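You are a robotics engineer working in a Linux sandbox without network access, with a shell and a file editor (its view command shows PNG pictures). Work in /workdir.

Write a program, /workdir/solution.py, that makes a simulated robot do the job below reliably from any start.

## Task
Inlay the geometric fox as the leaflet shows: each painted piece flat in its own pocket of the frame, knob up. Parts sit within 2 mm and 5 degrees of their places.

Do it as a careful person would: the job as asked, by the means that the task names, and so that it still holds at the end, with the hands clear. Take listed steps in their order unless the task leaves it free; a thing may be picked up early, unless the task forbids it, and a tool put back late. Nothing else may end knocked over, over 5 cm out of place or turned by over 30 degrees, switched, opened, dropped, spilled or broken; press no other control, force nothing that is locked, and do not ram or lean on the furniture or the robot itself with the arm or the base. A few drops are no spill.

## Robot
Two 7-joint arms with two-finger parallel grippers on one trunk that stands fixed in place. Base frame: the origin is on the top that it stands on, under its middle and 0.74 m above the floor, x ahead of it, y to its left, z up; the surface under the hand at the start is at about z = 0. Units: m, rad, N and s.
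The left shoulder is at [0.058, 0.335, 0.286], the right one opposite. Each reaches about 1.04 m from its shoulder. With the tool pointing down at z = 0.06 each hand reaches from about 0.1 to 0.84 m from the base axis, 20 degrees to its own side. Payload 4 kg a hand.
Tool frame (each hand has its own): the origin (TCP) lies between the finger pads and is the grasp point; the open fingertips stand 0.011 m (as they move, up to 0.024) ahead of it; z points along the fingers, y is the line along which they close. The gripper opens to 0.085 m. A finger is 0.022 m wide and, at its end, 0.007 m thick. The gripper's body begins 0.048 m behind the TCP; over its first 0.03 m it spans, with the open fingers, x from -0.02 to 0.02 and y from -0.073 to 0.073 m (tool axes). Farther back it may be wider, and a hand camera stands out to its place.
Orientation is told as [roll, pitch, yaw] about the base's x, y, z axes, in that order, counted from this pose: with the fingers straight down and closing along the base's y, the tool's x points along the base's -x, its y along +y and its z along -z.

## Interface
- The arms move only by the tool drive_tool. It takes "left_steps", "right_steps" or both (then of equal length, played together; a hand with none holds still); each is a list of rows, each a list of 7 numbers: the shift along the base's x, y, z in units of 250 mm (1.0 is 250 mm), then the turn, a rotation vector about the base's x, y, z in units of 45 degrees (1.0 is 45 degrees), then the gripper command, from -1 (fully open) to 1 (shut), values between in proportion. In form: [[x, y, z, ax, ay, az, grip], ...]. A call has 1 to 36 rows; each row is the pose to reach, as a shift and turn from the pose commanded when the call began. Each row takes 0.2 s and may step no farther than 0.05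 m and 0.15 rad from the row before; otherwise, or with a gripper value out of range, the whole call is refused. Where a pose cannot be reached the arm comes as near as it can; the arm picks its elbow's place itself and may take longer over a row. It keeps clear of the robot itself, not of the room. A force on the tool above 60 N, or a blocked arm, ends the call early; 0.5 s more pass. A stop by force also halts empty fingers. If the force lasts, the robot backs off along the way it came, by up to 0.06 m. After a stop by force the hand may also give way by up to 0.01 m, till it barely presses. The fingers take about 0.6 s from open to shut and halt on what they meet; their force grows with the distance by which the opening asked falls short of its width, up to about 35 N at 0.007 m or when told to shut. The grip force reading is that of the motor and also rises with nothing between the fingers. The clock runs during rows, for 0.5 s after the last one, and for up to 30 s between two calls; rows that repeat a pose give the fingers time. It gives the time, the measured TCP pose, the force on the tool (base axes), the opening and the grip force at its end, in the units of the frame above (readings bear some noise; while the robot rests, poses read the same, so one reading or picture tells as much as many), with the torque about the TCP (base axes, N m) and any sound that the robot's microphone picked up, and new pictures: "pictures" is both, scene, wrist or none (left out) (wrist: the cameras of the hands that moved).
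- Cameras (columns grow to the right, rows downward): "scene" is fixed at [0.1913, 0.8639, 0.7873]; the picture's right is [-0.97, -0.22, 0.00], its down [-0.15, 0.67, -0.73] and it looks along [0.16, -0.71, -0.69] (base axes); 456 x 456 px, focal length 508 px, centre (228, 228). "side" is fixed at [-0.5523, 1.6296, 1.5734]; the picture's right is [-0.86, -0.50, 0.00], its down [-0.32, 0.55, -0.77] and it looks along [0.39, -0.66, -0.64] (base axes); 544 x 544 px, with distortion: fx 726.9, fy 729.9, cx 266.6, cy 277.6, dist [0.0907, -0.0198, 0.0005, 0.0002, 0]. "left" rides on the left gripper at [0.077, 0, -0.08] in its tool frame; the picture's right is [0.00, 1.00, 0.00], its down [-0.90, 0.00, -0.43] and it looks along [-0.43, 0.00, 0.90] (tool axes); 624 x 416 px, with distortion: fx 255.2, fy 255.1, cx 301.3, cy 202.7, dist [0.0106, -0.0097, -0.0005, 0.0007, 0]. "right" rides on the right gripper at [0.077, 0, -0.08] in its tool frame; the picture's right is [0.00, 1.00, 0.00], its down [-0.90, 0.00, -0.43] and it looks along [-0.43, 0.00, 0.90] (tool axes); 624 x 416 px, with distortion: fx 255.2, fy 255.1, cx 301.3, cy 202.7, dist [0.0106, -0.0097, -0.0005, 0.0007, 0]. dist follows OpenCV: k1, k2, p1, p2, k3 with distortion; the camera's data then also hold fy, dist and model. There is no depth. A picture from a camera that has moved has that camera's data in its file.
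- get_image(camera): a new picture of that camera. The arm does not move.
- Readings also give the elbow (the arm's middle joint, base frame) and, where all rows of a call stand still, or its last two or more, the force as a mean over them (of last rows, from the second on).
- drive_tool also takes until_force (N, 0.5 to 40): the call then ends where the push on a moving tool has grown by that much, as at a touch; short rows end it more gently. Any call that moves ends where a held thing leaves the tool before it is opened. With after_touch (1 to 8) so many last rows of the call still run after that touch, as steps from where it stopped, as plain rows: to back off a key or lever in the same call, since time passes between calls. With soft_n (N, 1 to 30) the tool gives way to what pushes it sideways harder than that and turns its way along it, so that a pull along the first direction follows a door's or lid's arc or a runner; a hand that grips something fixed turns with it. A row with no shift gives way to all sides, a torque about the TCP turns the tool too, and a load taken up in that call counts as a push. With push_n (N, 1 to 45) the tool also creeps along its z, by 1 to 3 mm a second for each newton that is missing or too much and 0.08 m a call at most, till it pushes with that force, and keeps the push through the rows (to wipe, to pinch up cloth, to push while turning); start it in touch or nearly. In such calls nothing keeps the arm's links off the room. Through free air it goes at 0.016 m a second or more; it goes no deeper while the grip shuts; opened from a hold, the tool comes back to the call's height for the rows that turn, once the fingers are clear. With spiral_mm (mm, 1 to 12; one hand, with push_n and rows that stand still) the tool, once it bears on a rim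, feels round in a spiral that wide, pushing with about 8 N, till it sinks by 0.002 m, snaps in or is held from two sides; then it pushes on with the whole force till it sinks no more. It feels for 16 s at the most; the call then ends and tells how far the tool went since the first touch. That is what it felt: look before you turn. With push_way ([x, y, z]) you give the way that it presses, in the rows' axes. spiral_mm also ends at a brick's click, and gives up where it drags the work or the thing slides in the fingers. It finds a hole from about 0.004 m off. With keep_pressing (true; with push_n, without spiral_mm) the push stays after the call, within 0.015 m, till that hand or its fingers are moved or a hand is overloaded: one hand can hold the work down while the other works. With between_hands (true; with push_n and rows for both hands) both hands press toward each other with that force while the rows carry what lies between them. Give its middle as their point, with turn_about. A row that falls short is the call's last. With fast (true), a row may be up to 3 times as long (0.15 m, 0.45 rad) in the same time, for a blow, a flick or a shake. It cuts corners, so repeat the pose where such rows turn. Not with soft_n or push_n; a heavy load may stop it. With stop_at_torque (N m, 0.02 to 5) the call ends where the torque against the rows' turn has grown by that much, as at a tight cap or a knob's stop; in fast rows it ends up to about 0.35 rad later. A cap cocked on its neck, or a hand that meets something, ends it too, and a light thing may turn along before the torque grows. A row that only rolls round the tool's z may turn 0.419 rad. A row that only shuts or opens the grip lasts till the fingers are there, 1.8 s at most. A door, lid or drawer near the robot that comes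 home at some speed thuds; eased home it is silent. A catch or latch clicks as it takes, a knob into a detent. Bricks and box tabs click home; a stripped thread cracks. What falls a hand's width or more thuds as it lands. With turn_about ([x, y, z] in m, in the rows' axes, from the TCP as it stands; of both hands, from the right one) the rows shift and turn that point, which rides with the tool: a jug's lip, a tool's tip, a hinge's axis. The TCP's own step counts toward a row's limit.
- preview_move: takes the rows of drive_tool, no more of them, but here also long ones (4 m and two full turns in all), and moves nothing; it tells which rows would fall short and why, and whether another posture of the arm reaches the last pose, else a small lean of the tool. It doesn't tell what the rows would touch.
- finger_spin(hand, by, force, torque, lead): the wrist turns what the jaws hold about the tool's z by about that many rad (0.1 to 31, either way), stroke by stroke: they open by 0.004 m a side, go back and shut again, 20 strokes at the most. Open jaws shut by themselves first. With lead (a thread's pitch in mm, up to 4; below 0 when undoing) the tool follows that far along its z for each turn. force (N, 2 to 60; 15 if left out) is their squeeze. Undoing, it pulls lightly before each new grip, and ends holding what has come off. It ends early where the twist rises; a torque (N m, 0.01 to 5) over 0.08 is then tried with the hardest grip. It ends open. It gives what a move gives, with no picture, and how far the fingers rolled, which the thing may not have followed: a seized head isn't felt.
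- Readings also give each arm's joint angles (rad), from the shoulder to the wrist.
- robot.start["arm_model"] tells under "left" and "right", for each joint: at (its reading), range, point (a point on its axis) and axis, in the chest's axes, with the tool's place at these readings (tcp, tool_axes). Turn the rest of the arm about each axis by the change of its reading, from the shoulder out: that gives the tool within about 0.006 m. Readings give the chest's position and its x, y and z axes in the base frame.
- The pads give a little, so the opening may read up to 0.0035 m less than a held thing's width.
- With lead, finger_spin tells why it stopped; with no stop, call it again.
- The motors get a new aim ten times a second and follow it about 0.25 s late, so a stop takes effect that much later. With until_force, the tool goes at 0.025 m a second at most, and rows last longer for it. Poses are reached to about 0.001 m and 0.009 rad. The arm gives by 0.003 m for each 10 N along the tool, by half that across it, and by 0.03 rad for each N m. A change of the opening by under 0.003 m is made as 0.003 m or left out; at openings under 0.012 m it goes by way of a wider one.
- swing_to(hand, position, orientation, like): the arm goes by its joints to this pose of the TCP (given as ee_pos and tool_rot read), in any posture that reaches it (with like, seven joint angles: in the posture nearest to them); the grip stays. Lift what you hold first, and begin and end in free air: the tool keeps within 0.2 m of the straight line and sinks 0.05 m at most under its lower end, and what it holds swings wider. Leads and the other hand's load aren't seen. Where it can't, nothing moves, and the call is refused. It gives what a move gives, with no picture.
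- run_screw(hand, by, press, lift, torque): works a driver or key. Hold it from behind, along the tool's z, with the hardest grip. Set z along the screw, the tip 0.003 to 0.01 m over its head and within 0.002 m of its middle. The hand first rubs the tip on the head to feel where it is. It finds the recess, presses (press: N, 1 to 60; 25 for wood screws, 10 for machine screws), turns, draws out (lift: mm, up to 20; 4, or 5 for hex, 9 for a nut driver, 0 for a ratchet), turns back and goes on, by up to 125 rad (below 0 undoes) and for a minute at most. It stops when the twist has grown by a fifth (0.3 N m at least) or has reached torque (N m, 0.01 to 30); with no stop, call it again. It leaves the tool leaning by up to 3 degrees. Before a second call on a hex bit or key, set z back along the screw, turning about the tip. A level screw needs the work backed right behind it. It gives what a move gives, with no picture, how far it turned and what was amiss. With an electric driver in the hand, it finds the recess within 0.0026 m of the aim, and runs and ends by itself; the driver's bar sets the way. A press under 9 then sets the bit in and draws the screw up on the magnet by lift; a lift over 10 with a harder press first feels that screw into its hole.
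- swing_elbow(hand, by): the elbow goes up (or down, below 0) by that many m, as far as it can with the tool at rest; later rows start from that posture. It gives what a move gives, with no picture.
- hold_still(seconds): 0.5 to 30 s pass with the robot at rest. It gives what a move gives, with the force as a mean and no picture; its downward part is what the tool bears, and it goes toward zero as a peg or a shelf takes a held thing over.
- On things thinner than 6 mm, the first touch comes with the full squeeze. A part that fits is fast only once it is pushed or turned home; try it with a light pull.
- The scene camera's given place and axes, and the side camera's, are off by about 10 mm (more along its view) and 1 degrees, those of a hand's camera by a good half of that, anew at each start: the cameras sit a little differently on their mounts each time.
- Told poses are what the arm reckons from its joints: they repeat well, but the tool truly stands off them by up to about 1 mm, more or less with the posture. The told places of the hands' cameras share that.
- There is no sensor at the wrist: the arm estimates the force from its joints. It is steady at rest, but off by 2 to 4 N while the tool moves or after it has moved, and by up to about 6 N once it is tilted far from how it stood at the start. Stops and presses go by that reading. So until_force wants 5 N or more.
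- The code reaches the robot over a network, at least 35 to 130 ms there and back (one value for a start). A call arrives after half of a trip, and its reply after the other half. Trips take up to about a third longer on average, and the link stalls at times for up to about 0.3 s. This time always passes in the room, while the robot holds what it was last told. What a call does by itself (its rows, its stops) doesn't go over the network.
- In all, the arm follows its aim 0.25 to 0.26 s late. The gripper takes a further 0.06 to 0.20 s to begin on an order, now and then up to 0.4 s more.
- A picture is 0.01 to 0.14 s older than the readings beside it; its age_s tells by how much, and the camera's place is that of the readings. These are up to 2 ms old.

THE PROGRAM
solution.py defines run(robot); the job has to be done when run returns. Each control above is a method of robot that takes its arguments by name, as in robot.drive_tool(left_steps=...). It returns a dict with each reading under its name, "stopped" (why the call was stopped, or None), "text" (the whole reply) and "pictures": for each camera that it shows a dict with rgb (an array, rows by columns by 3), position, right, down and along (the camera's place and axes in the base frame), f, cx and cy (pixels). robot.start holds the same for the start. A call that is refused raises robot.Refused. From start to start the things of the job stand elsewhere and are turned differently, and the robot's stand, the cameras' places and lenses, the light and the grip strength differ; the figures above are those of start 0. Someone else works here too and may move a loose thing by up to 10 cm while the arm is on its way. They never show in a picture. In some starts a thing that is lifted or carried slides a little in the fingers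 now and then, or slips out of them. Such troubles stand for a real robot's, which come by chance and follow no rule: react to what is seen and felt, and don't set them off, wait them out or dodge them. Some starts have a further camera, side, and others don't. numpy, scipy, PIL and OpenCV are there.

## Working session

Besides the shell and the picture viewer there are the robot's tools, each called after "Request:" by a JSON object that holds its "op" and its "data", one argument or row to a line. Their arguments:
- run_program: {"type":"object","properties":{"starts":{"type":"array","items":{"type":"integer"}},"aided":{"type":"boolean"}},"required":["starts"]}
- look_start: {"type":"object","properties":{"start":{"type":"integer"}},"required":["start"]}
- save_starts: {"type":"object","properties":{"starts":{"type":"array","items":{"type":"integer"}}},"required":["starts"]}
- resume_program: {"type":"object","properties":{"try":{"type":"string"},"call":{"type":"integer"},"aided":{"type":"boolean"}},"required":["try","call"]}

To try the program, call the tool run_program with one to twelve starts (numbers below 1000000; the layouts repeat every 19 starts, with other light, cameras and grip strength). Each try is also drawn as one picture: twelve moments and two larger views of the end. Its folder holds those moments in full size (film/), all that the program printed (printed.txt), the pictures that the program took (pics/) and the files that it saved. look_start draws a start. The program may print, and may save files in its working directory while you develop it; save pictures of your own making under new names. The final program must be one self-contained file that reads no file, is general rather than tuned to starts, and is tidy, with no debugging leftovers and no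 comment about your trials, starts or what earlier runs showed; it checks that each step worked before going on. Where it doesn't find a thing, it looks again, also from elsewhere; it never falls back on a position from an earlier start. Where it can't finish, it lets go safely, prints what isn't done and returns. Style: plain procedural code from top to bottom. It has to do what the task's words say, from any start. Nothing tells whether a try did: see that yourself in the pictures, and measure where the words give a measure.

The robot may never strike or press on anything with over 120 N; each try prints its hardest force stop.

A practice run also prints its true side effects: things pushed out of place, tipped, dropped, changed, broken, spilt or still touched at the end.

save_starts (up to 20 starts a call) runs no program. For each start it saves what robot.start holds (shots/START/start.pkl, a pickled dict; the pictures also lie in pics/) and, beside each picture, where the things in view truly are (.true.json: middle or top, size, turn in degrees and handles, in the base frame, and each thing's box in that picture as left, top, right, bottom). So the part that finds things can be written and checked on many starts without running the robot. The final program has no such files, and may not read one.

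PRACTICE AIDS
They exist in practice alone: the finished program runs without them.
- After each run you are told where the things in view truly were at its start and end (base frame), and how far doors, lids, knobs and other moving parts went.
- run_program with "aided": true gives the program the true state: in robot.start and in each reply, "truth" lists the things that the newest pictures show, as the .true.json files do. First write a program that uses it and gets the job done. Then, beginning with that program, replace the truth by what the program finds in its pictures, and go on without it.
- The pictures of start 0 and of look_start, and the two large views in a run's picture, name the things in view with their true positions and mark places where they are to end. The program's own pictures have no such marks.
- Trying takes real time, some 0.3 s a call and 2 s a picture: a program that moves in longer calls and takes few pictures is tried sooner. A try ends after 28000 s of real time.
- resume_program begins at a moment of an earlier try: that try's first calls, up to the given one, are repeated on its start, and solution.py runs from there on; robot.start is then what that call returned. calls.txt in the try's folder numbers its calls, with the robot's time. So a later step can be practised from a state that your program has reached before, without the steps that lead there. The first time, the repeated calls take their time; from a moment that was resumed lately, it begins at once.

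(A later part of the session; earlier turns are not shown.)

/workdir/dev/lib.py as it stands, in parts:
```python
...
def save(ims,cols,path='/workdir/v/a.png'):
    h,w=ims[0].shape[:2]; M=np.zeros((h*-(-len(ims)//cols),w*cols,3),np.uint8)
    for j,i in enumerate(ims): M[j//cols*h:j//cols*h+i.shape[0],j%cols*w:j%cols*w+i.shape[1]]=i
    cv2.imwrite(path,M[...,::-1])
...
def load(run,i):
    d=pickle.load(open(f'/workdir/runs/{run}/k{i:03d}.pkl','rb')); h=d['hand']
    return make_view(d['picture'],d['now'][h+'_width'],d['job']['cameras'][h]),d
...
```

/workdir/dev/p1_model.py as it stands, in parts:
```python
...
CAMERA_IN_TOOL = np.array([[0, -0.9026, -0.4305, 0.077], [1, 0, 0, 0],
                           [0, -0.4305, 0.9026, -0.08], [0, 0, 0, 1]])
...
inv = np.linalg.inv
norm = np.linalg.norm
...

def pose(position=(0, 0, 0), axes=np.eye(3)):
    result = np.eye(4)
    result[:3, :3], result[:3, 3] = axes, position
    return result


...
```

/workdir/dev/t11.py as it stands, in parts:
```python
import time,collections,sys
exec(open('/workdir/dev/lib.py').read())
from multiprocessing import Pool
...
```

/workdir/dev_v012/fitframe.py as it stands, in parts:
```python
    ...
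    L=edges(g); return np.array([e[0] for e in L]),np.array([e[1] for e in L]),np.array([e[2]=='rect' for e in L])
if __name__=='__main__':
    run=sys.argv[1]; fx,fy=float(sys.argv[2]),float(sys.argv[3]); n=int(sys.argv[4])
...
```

```bash
cd /workdir && cat runs/015_start116/pics/004_right.json | head -c 700; echo; cat > dev/t12.py <<'E'
import os
exec(open('/workdir/dev/lib.py').read())
last=[]
for run in sorted(glob.glob('/workdir/runs/01[45]_start*')):
    seq=[]
    for f in sorted(glob.glob(run+'/pics/*.json')):
        b=os.path.basename(f)
        if b.startswith('000'): continue
        p=json.load(open(f)); T=pose(p['position'],np.array([p['right'],p['down'],p['along']]).T)@inv(CAMERA_IN_TOOL)
        seq.append((b[:-5],T[:3,3]))
    fr=seq[-1][1]
    s=''
    for (n,t) in seq:
        z=t[2]
        s+='o' if np.linalg.norm(t-seq[-1][1])<.006 else 'G' if z<.047 else 'h' if .0555<z<.064 else 'c' if z<.0555+.02 else 'H' if z<.1 else '.'
    print(run[-8:],len(seq),s.count('G'),s[22:])
    last.append(cv2.imread(f'{run}/pics/{seq[-1][0]}.png')[20:330,130:490,::-1].copy()); cv2.putText(last[-1],run[-3:],(5,20),0,.7,(255,0,0),2)
save([cv2.resize(i,None,fx=.8,fy=.8) for i in last],5)
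E
python3 dev/t12.py
```

```text
{"position": [0.2898, 0.019, 0.3651], "right": [0.8662, 0.4997, -0.0028], "down": [0.4853, -0.8398, 0.2435], "along": [0.1193, -0.2123, -0.9699], "f": 255.2, "cx": 301.3, "cy": 202.7, "fy": 255.1, "dist": [0.0106, -0.0097, -0.0005, 0.0007, 0], "model": "radial", "age_s": 0.038}
start100 127 14 o.HGHcc.o.cGHc.o.cGHcc.o.cGHc.o.cGHc.o.c..cGHcc.o.HGHc.o.cGHc.o.cGHc.o.cGHc.o.cGHc.o.HGHc.o.HGHc.o.cGHc.o
start101 129 14 o.cGHc.o.cGHc.o.cGHc.o.cGHc.o.HGHc.o.cGHccc.o.HGHc.o.cGHcc.o.cGHc.o.cGHc.o.HGHc.o.HGHccccc.o.cGHcc.o.cGHc.o
start102 125 14 o.cGHc.o.cGHc.o.cGHc.o.cGHc.o.HGHc.o.cGHc.o.cGHc.o.HGHcc.o.cGHc.o.cGHc.o.cGHc.o.HGHc.o.cGHcc.o.cGHccc.o
start103 130 14 o.HGHcc.o.cGHc.o.cGHc.o.cGHcc.o.cGHcc.o.cGHcc.o.cGHc.o.HGHcc.o.cGHc.o.cGHc.o.c..cGHc.o.cGHc.o.HGHcc.o.cGHc.o
start104 133 14 o.cGHcc.o.cGHc.o.cGHc.o.cGHccc.o.HGHc.o.cGHcc.o.cGHcccc.o.cGHc.o.HGHc.o.cGHcc.o.HGHc.o.HGHc.o.cGHc.o.cGHccccc.o
start105 123 14 o.cGHc.o.cGHcc.o.cGHc.o.HGHcc.o.cGHc.o.cGHc.o.cGHc.o.cGHc.o.cGHc.o.cGHc.o.HGHc.o.cGHc.o.HGHc.o.cGHc.o
start106 135 15 o.HGHc.o.cGHc.o.cGHcc.o.cGHc.o.H..cGHccc.o.c..cG..cGHc.o.cGHc.o.cGHc.o.HGHc.o.HGHcc.o.cGHc.o.cGHc.o.cGHc.o.HGHc.o
start107 136 16 o.cGHc.o.c..HGHc.o.cGHc.o.cGHc.o.cGHcc.o.cGHc.o.cGHc.o.HG..cGHc.o.cGHc.o.HG....cGHc.o.HGHc.o.cGHcc.o.cGHc.o.cGHc.o
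start108 125 14 o.cGHc.o.HGHc.o.cGHc.o.cGHc.o.cGHc.o.H..cGHc.o.HGHc.o.cGHc.o.cGHc.o.cGHc.o.cGHcc.o.cGHc.o.cGHc.o.cGHc.o
start109 136 15 o.cGHc.o.cGHccc.o.cGHcc.o.cGHc.o.HGHc.o.cGHc.o.cGHccc.o.HGHcc.o.cGHc.o.cGHcc.o.HGHc.o.cGHc.o.cG..c..cGHcc.o.cGHc.o
start110 124 14 o.HGHc.o.cGHc.o.cGHc.o.cGHc.o.H..cGHc.o.cGHc.o.HGHc.o.HGHc.o.cGHc.o.cGHc.o.cGHc.o.HGHc.o.cGHc.o.HGHc.o
start111 127 15 o.cG..cGHc.o.cGHcc.o.cGHc.o.cGHc.o.cGHc.o.HGHH.o.cGHcc.o.cGHc.o.cGHc.o.cGHc.o.cGHc.o.HGHc.o.cGHc.o.cGHc.o
start112 131 14 o.cGHc.o.cGHc.o.HGHc.o.cGHcc.o.HGHc.o.cGHcc.o.HGHc.o.HGHccc.o.cGHc.oHcGHcc.o.cGHc.o.cGHccccc.o.cGHcc.o.HGHc.o
start113 128 15 o.HGHcc.o.cGHc.o.cGHc.o.cGHcc.o.cGHc.o.cGHc.o.HGHc.o.cGHc.o.cGHc.o.cGHcc.o.cG..cGHc.o.cGHc.o.cGHc.o.HGHc.o
start114 130 14 o.HGHcc.o.HGHc.o.cGHcc.o.cGHc.o.cGHc.o.cGHcc.o.cGHc.o.cGHcc.o.cGHcc.o.cGHccc.o.cGHc.o.cGHc.o.HGHc.o.cGHccH.o
start115 128 15 o.cGHc.o.cGHc.o.cGHc.o.cGHc.o.HGHc.o.cGHc.o.HG..cGHc.o.cGHc.o.cGHc.o.cGHcc.o.cGHc.o.HGHc.o.cGHccc.o.HGHc.o
start116 154 14 o.cGHc.o.HGHc.o.HGHc.o.HGHc.o.H..o............cGHc.o.cGHcc.o.cGHc.o.HGHc.o.cGHc.o.HGHc.o.HGHc.o.cGHcc.o.o............cGHc.o.HGHccc.o
start117 127 14 o.cGHcc.o.cGHc.o.cGHcc.o.cGHc.o.cGHcc.o.cGHc.o.cGHccc.o.HGHc.o.cGHc.o.cGHcc.oHcGHc.o.cGHc.o.cGHc.o.HGHc.o
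start118 129 14 o.HGHc.o.cGHccc.o.cGHc.o.cGHc.o.cGHc.o.cGHc.o.cGHc.o.cGHc.o.cGHccc.o.cGHc.o.HGHcccc.o.HGHc.o.cGHc.o.cGHcc.o
```

View /workdir/v/a.png

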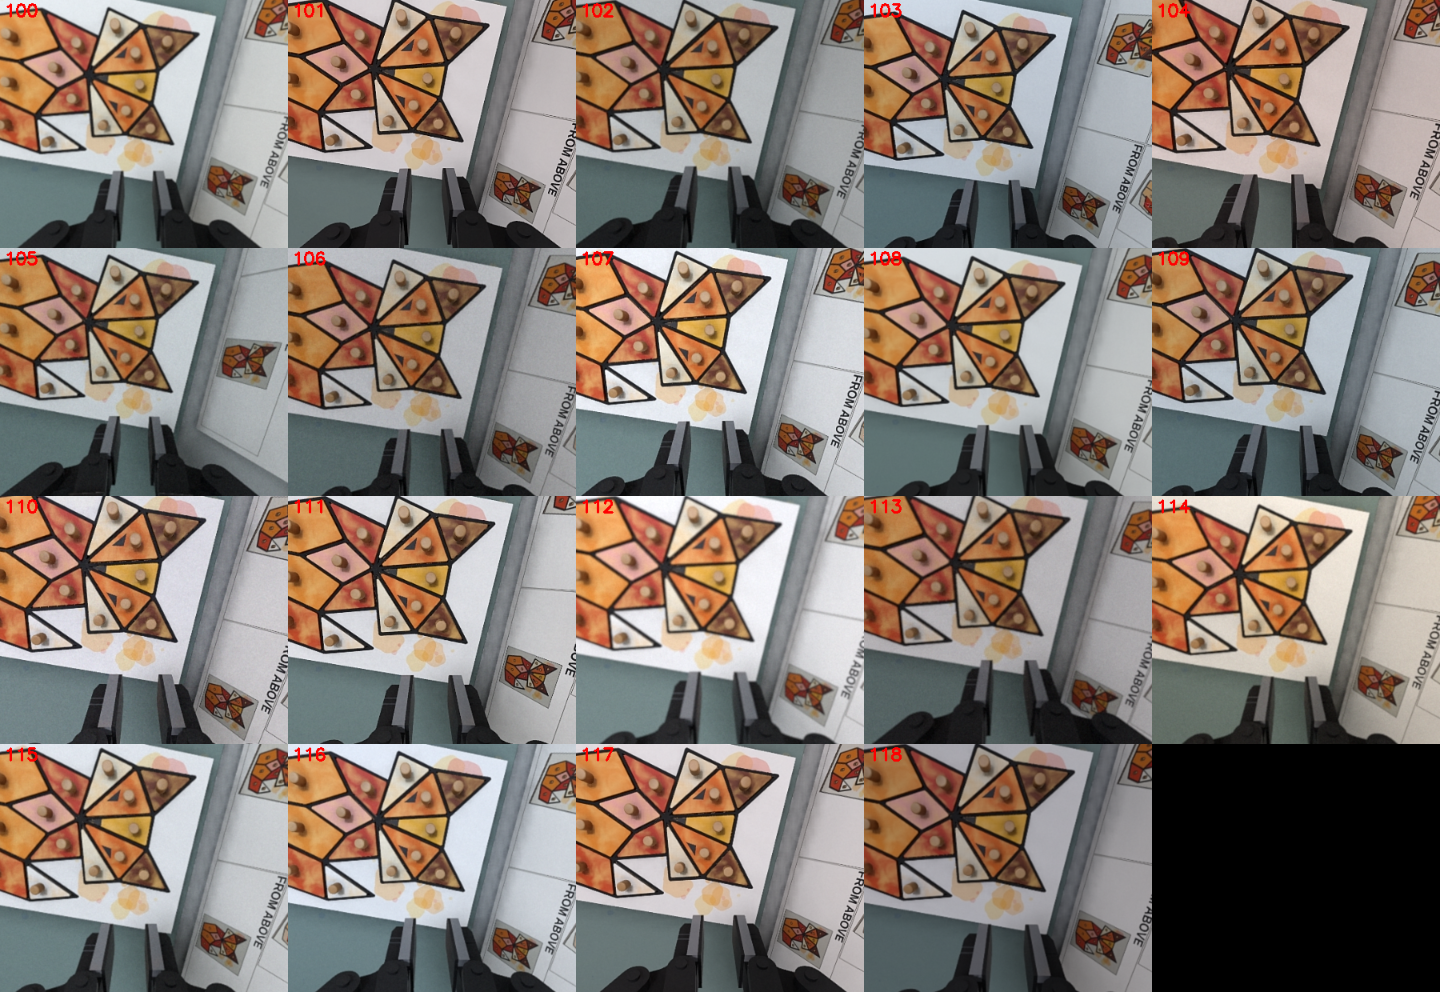

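```bash
cd /workdir && cat > dev/t13.py <<'E'
import os,re
exec(open('/workdir/dev/lib.py').read())
def seq_of(run):
    seq=[]
    for f in sorted(glob.glob(run+'/pics/*.json')):
        b=os.path.basename(f)
        if b.startswith('000'): continue
        p=json.load(open(f)); T=pose(p['position'],np.array([p['right'],p['down'],p['along']]).T)@inv(CAMERA_IN_TOOL)
        seq.append((b[:-5],T[:3,3]))
    s=''.join('o' if np.linalg.norm(t-seq[-1][1])<.006 else 'G' if t[2]<.047 else 'c' if t[2]<.0755 else 'H' if t[2]<.1 else '.' for n,t in seq)
    return seq,s
def im(run,n,txt):
    i=cv2.resize(cv2.imread(f'{run}/pics/{n}.png')[...,::-1],None,fx=.55,fy=.55,interpolation=cv2.INTER_AREA).copy(); cv2.putText(i,txt,(5,18),0,.55,(255,0,0),2); return i
if __name__=='__main__':
  ims=[]
  for run in sorted(glob.glob('/workdir/runs/01[45]_start*')):
    seq,s=seq_of(run)
    for m in re.finditer(r'G\.',s):
        k=m.start(); k2=s.index('G',k+1)
        print(run,seq[k],seq[k2],(seq[k2][1]-seq[k][1])*1000)
        ims+=[im(run,seq[j][0],run[-3:]+' '+seq[j][0]) for j in (k,k+1,k2-2,k2)]
  save(ims,4)
E
python3 dev/t13.py
```

```text
/workdir/runs/014_start106 ('233_right', array([ 0.453, -0.301,  0.044])) ('249_right', array([ 0.475, -0.137,  0.043])) [ 21.606 163.775  -0.281]
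/workdir/runs/014_start107 ('268_left', array([0.39 , 0.44 , 0.043])) ('284_left', array([0.398, 0.333, 0.043])) [   7.215 -106.957    0.024]
/workdir/runs/014_start107 ('335_left', array([ 0.178, -0.363,  0.042])) ('361_left', array([ 0.186, -0.282,  0.043])) [ 8.066 81.547  0.732]
/workdir/runs/014_start109 ('386_right', array([0.409, 0.212, 0.044])) ('411_right', array([0.378, 0.26 , 0.044])) [-31.115  48.282   0.56 ]
/workdir/runs/015_start111 ('080_right', array([ 0.348, -0.539,  0.036])) ('097_right', array([ 0.499, -0.303,  0.044])) [151.489 235.364   7.382]
/workdir/runs/015_start113 ('334_left', array([ 0.183, -0.18 ,  0.042])) ('348_left', array([ 0.177, -0.176,  0.041])) [-6.7    4.404 -1.274]
/workdir/runs/015_start115 ('222_right', array([0.371, 0.278, 0.043])) ('237_right', array([0.374, 0.278, 0.043])) [ 3.355 -0.361 -0.356]
```

View /workdir/v/a.png

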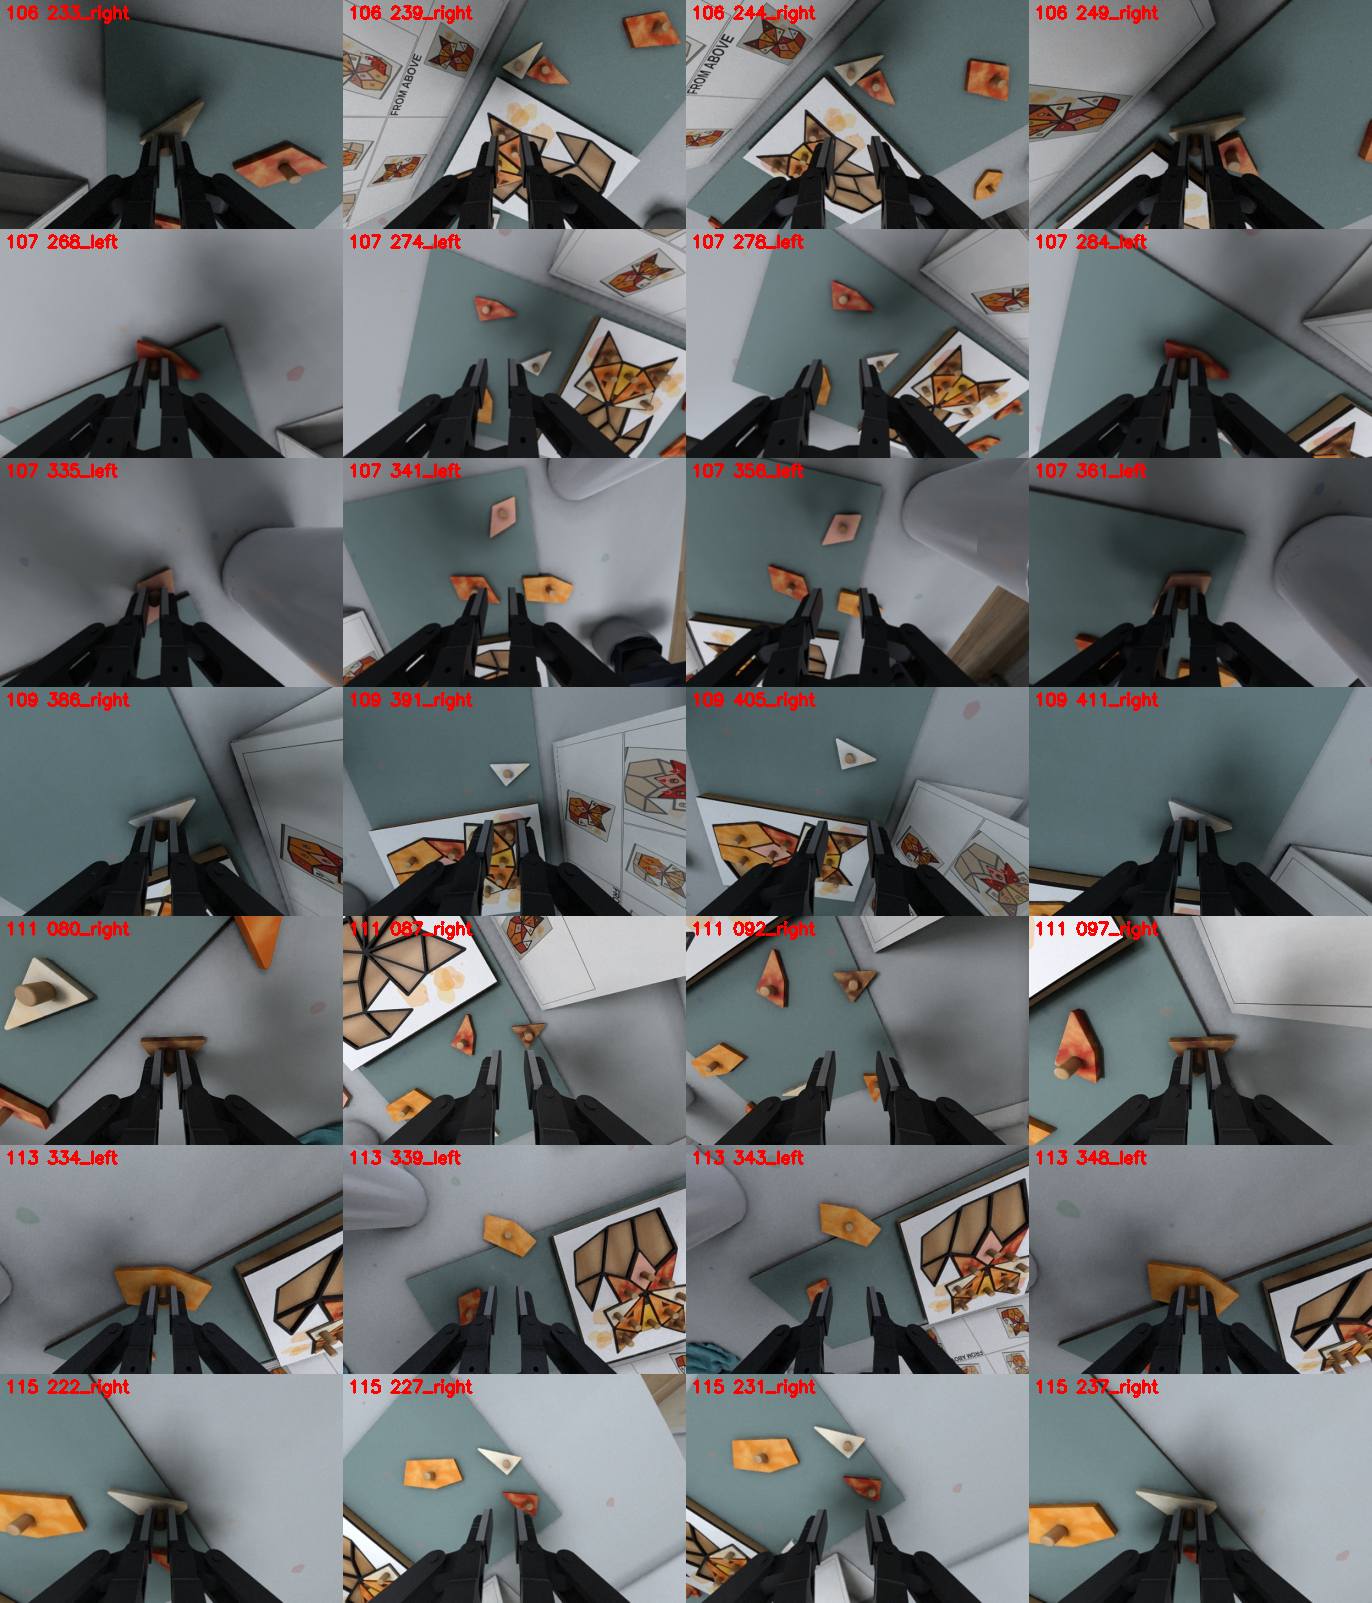

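```bash
cd /workdir && cat > dev/t14.py <<'E'
__name__='x'
exec(open('/workdir/dev/t13.py').read())
run='/workdir/runs/015_start116'; seq,s=seq_of(run)
k=s.index('H..o....'); k2=s.index('G',k)
for j in range(k-1,k2+1): print(seq[j])
save([im(run,seq[j][0],seq[j][0]) for j in range(k-1,k2+1)],4)
E
python3 dev/t14.py
```

```text
('173_right', array([0.447, 0.139, 0.135]))
('175_right', array([0.478, 0.17 , 0.076]))
('179_right', array([0.438, 0.154, 0.153]))
('182_right', array([ 0.287, -0.153,  0.192]))
('184_right', array([ 0.437, -0.154,  0.192]))
('186_right', array([0.406, 0.138, 0.193]))
('188_right', array([0.392, 0.298, 0.193]))
('190_right', array([0.226, 0.298, 0.194]))
('192_right', array([0.24 , 0.123, 0.193]))
('195_right', array([0.074, 0.175, 0.193]))
('197_right', array([ 0.172, -0.036,  0.177]))
('200_right', array([ 0.058, -0.149,  0.193]))
('202_right', array([ 0.259, -0.335,  0.193]))
('204_right', array([ 0.226, -0.542,  0.194]))
('207_right', array([ 0.406, -0.542,  0.193]))
('209_right', array([ 0.406, -0.382,  0.194]))
('213_right', array([0.403, 0.125, 0.135]))
('215_right', array([0.39 , 0.169, 0.075]))
('218_right', array([0.391, 0.168, 0.043]))
```

View /workdir/v/a.png

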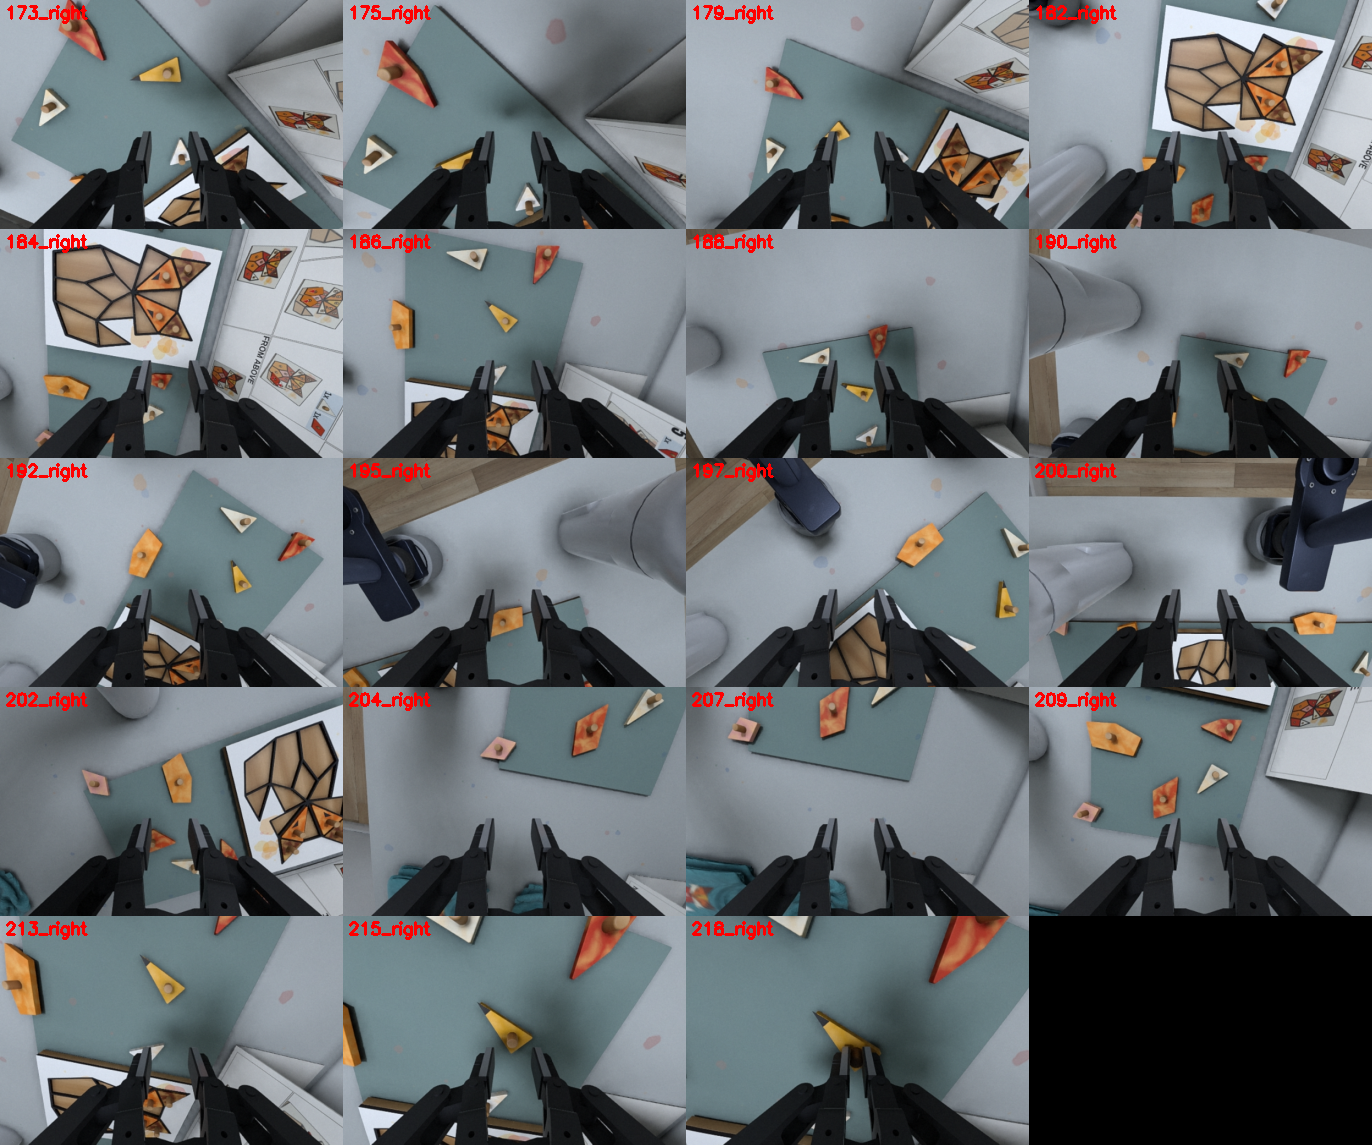

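```bash
cd /workdir && md5sum solution.py runs/014_start100/solution.py runs/015_start118/solution.py && grep -nE 'open\(|pickle|truth|#D' solution.py; cat runs/01[45]_*/printed.txt | sort | uniq -c
```

```text
0fa0008900ab84f0f526520cbe119f31  solution.py
0fa0008900ab84f0f526520cbe119f31  runs/014_start100/solution.py
0fa0008900ab84f0f526520cbe119f31  runs/015_start118/solution.py
     19 The fox is inlaid.
```

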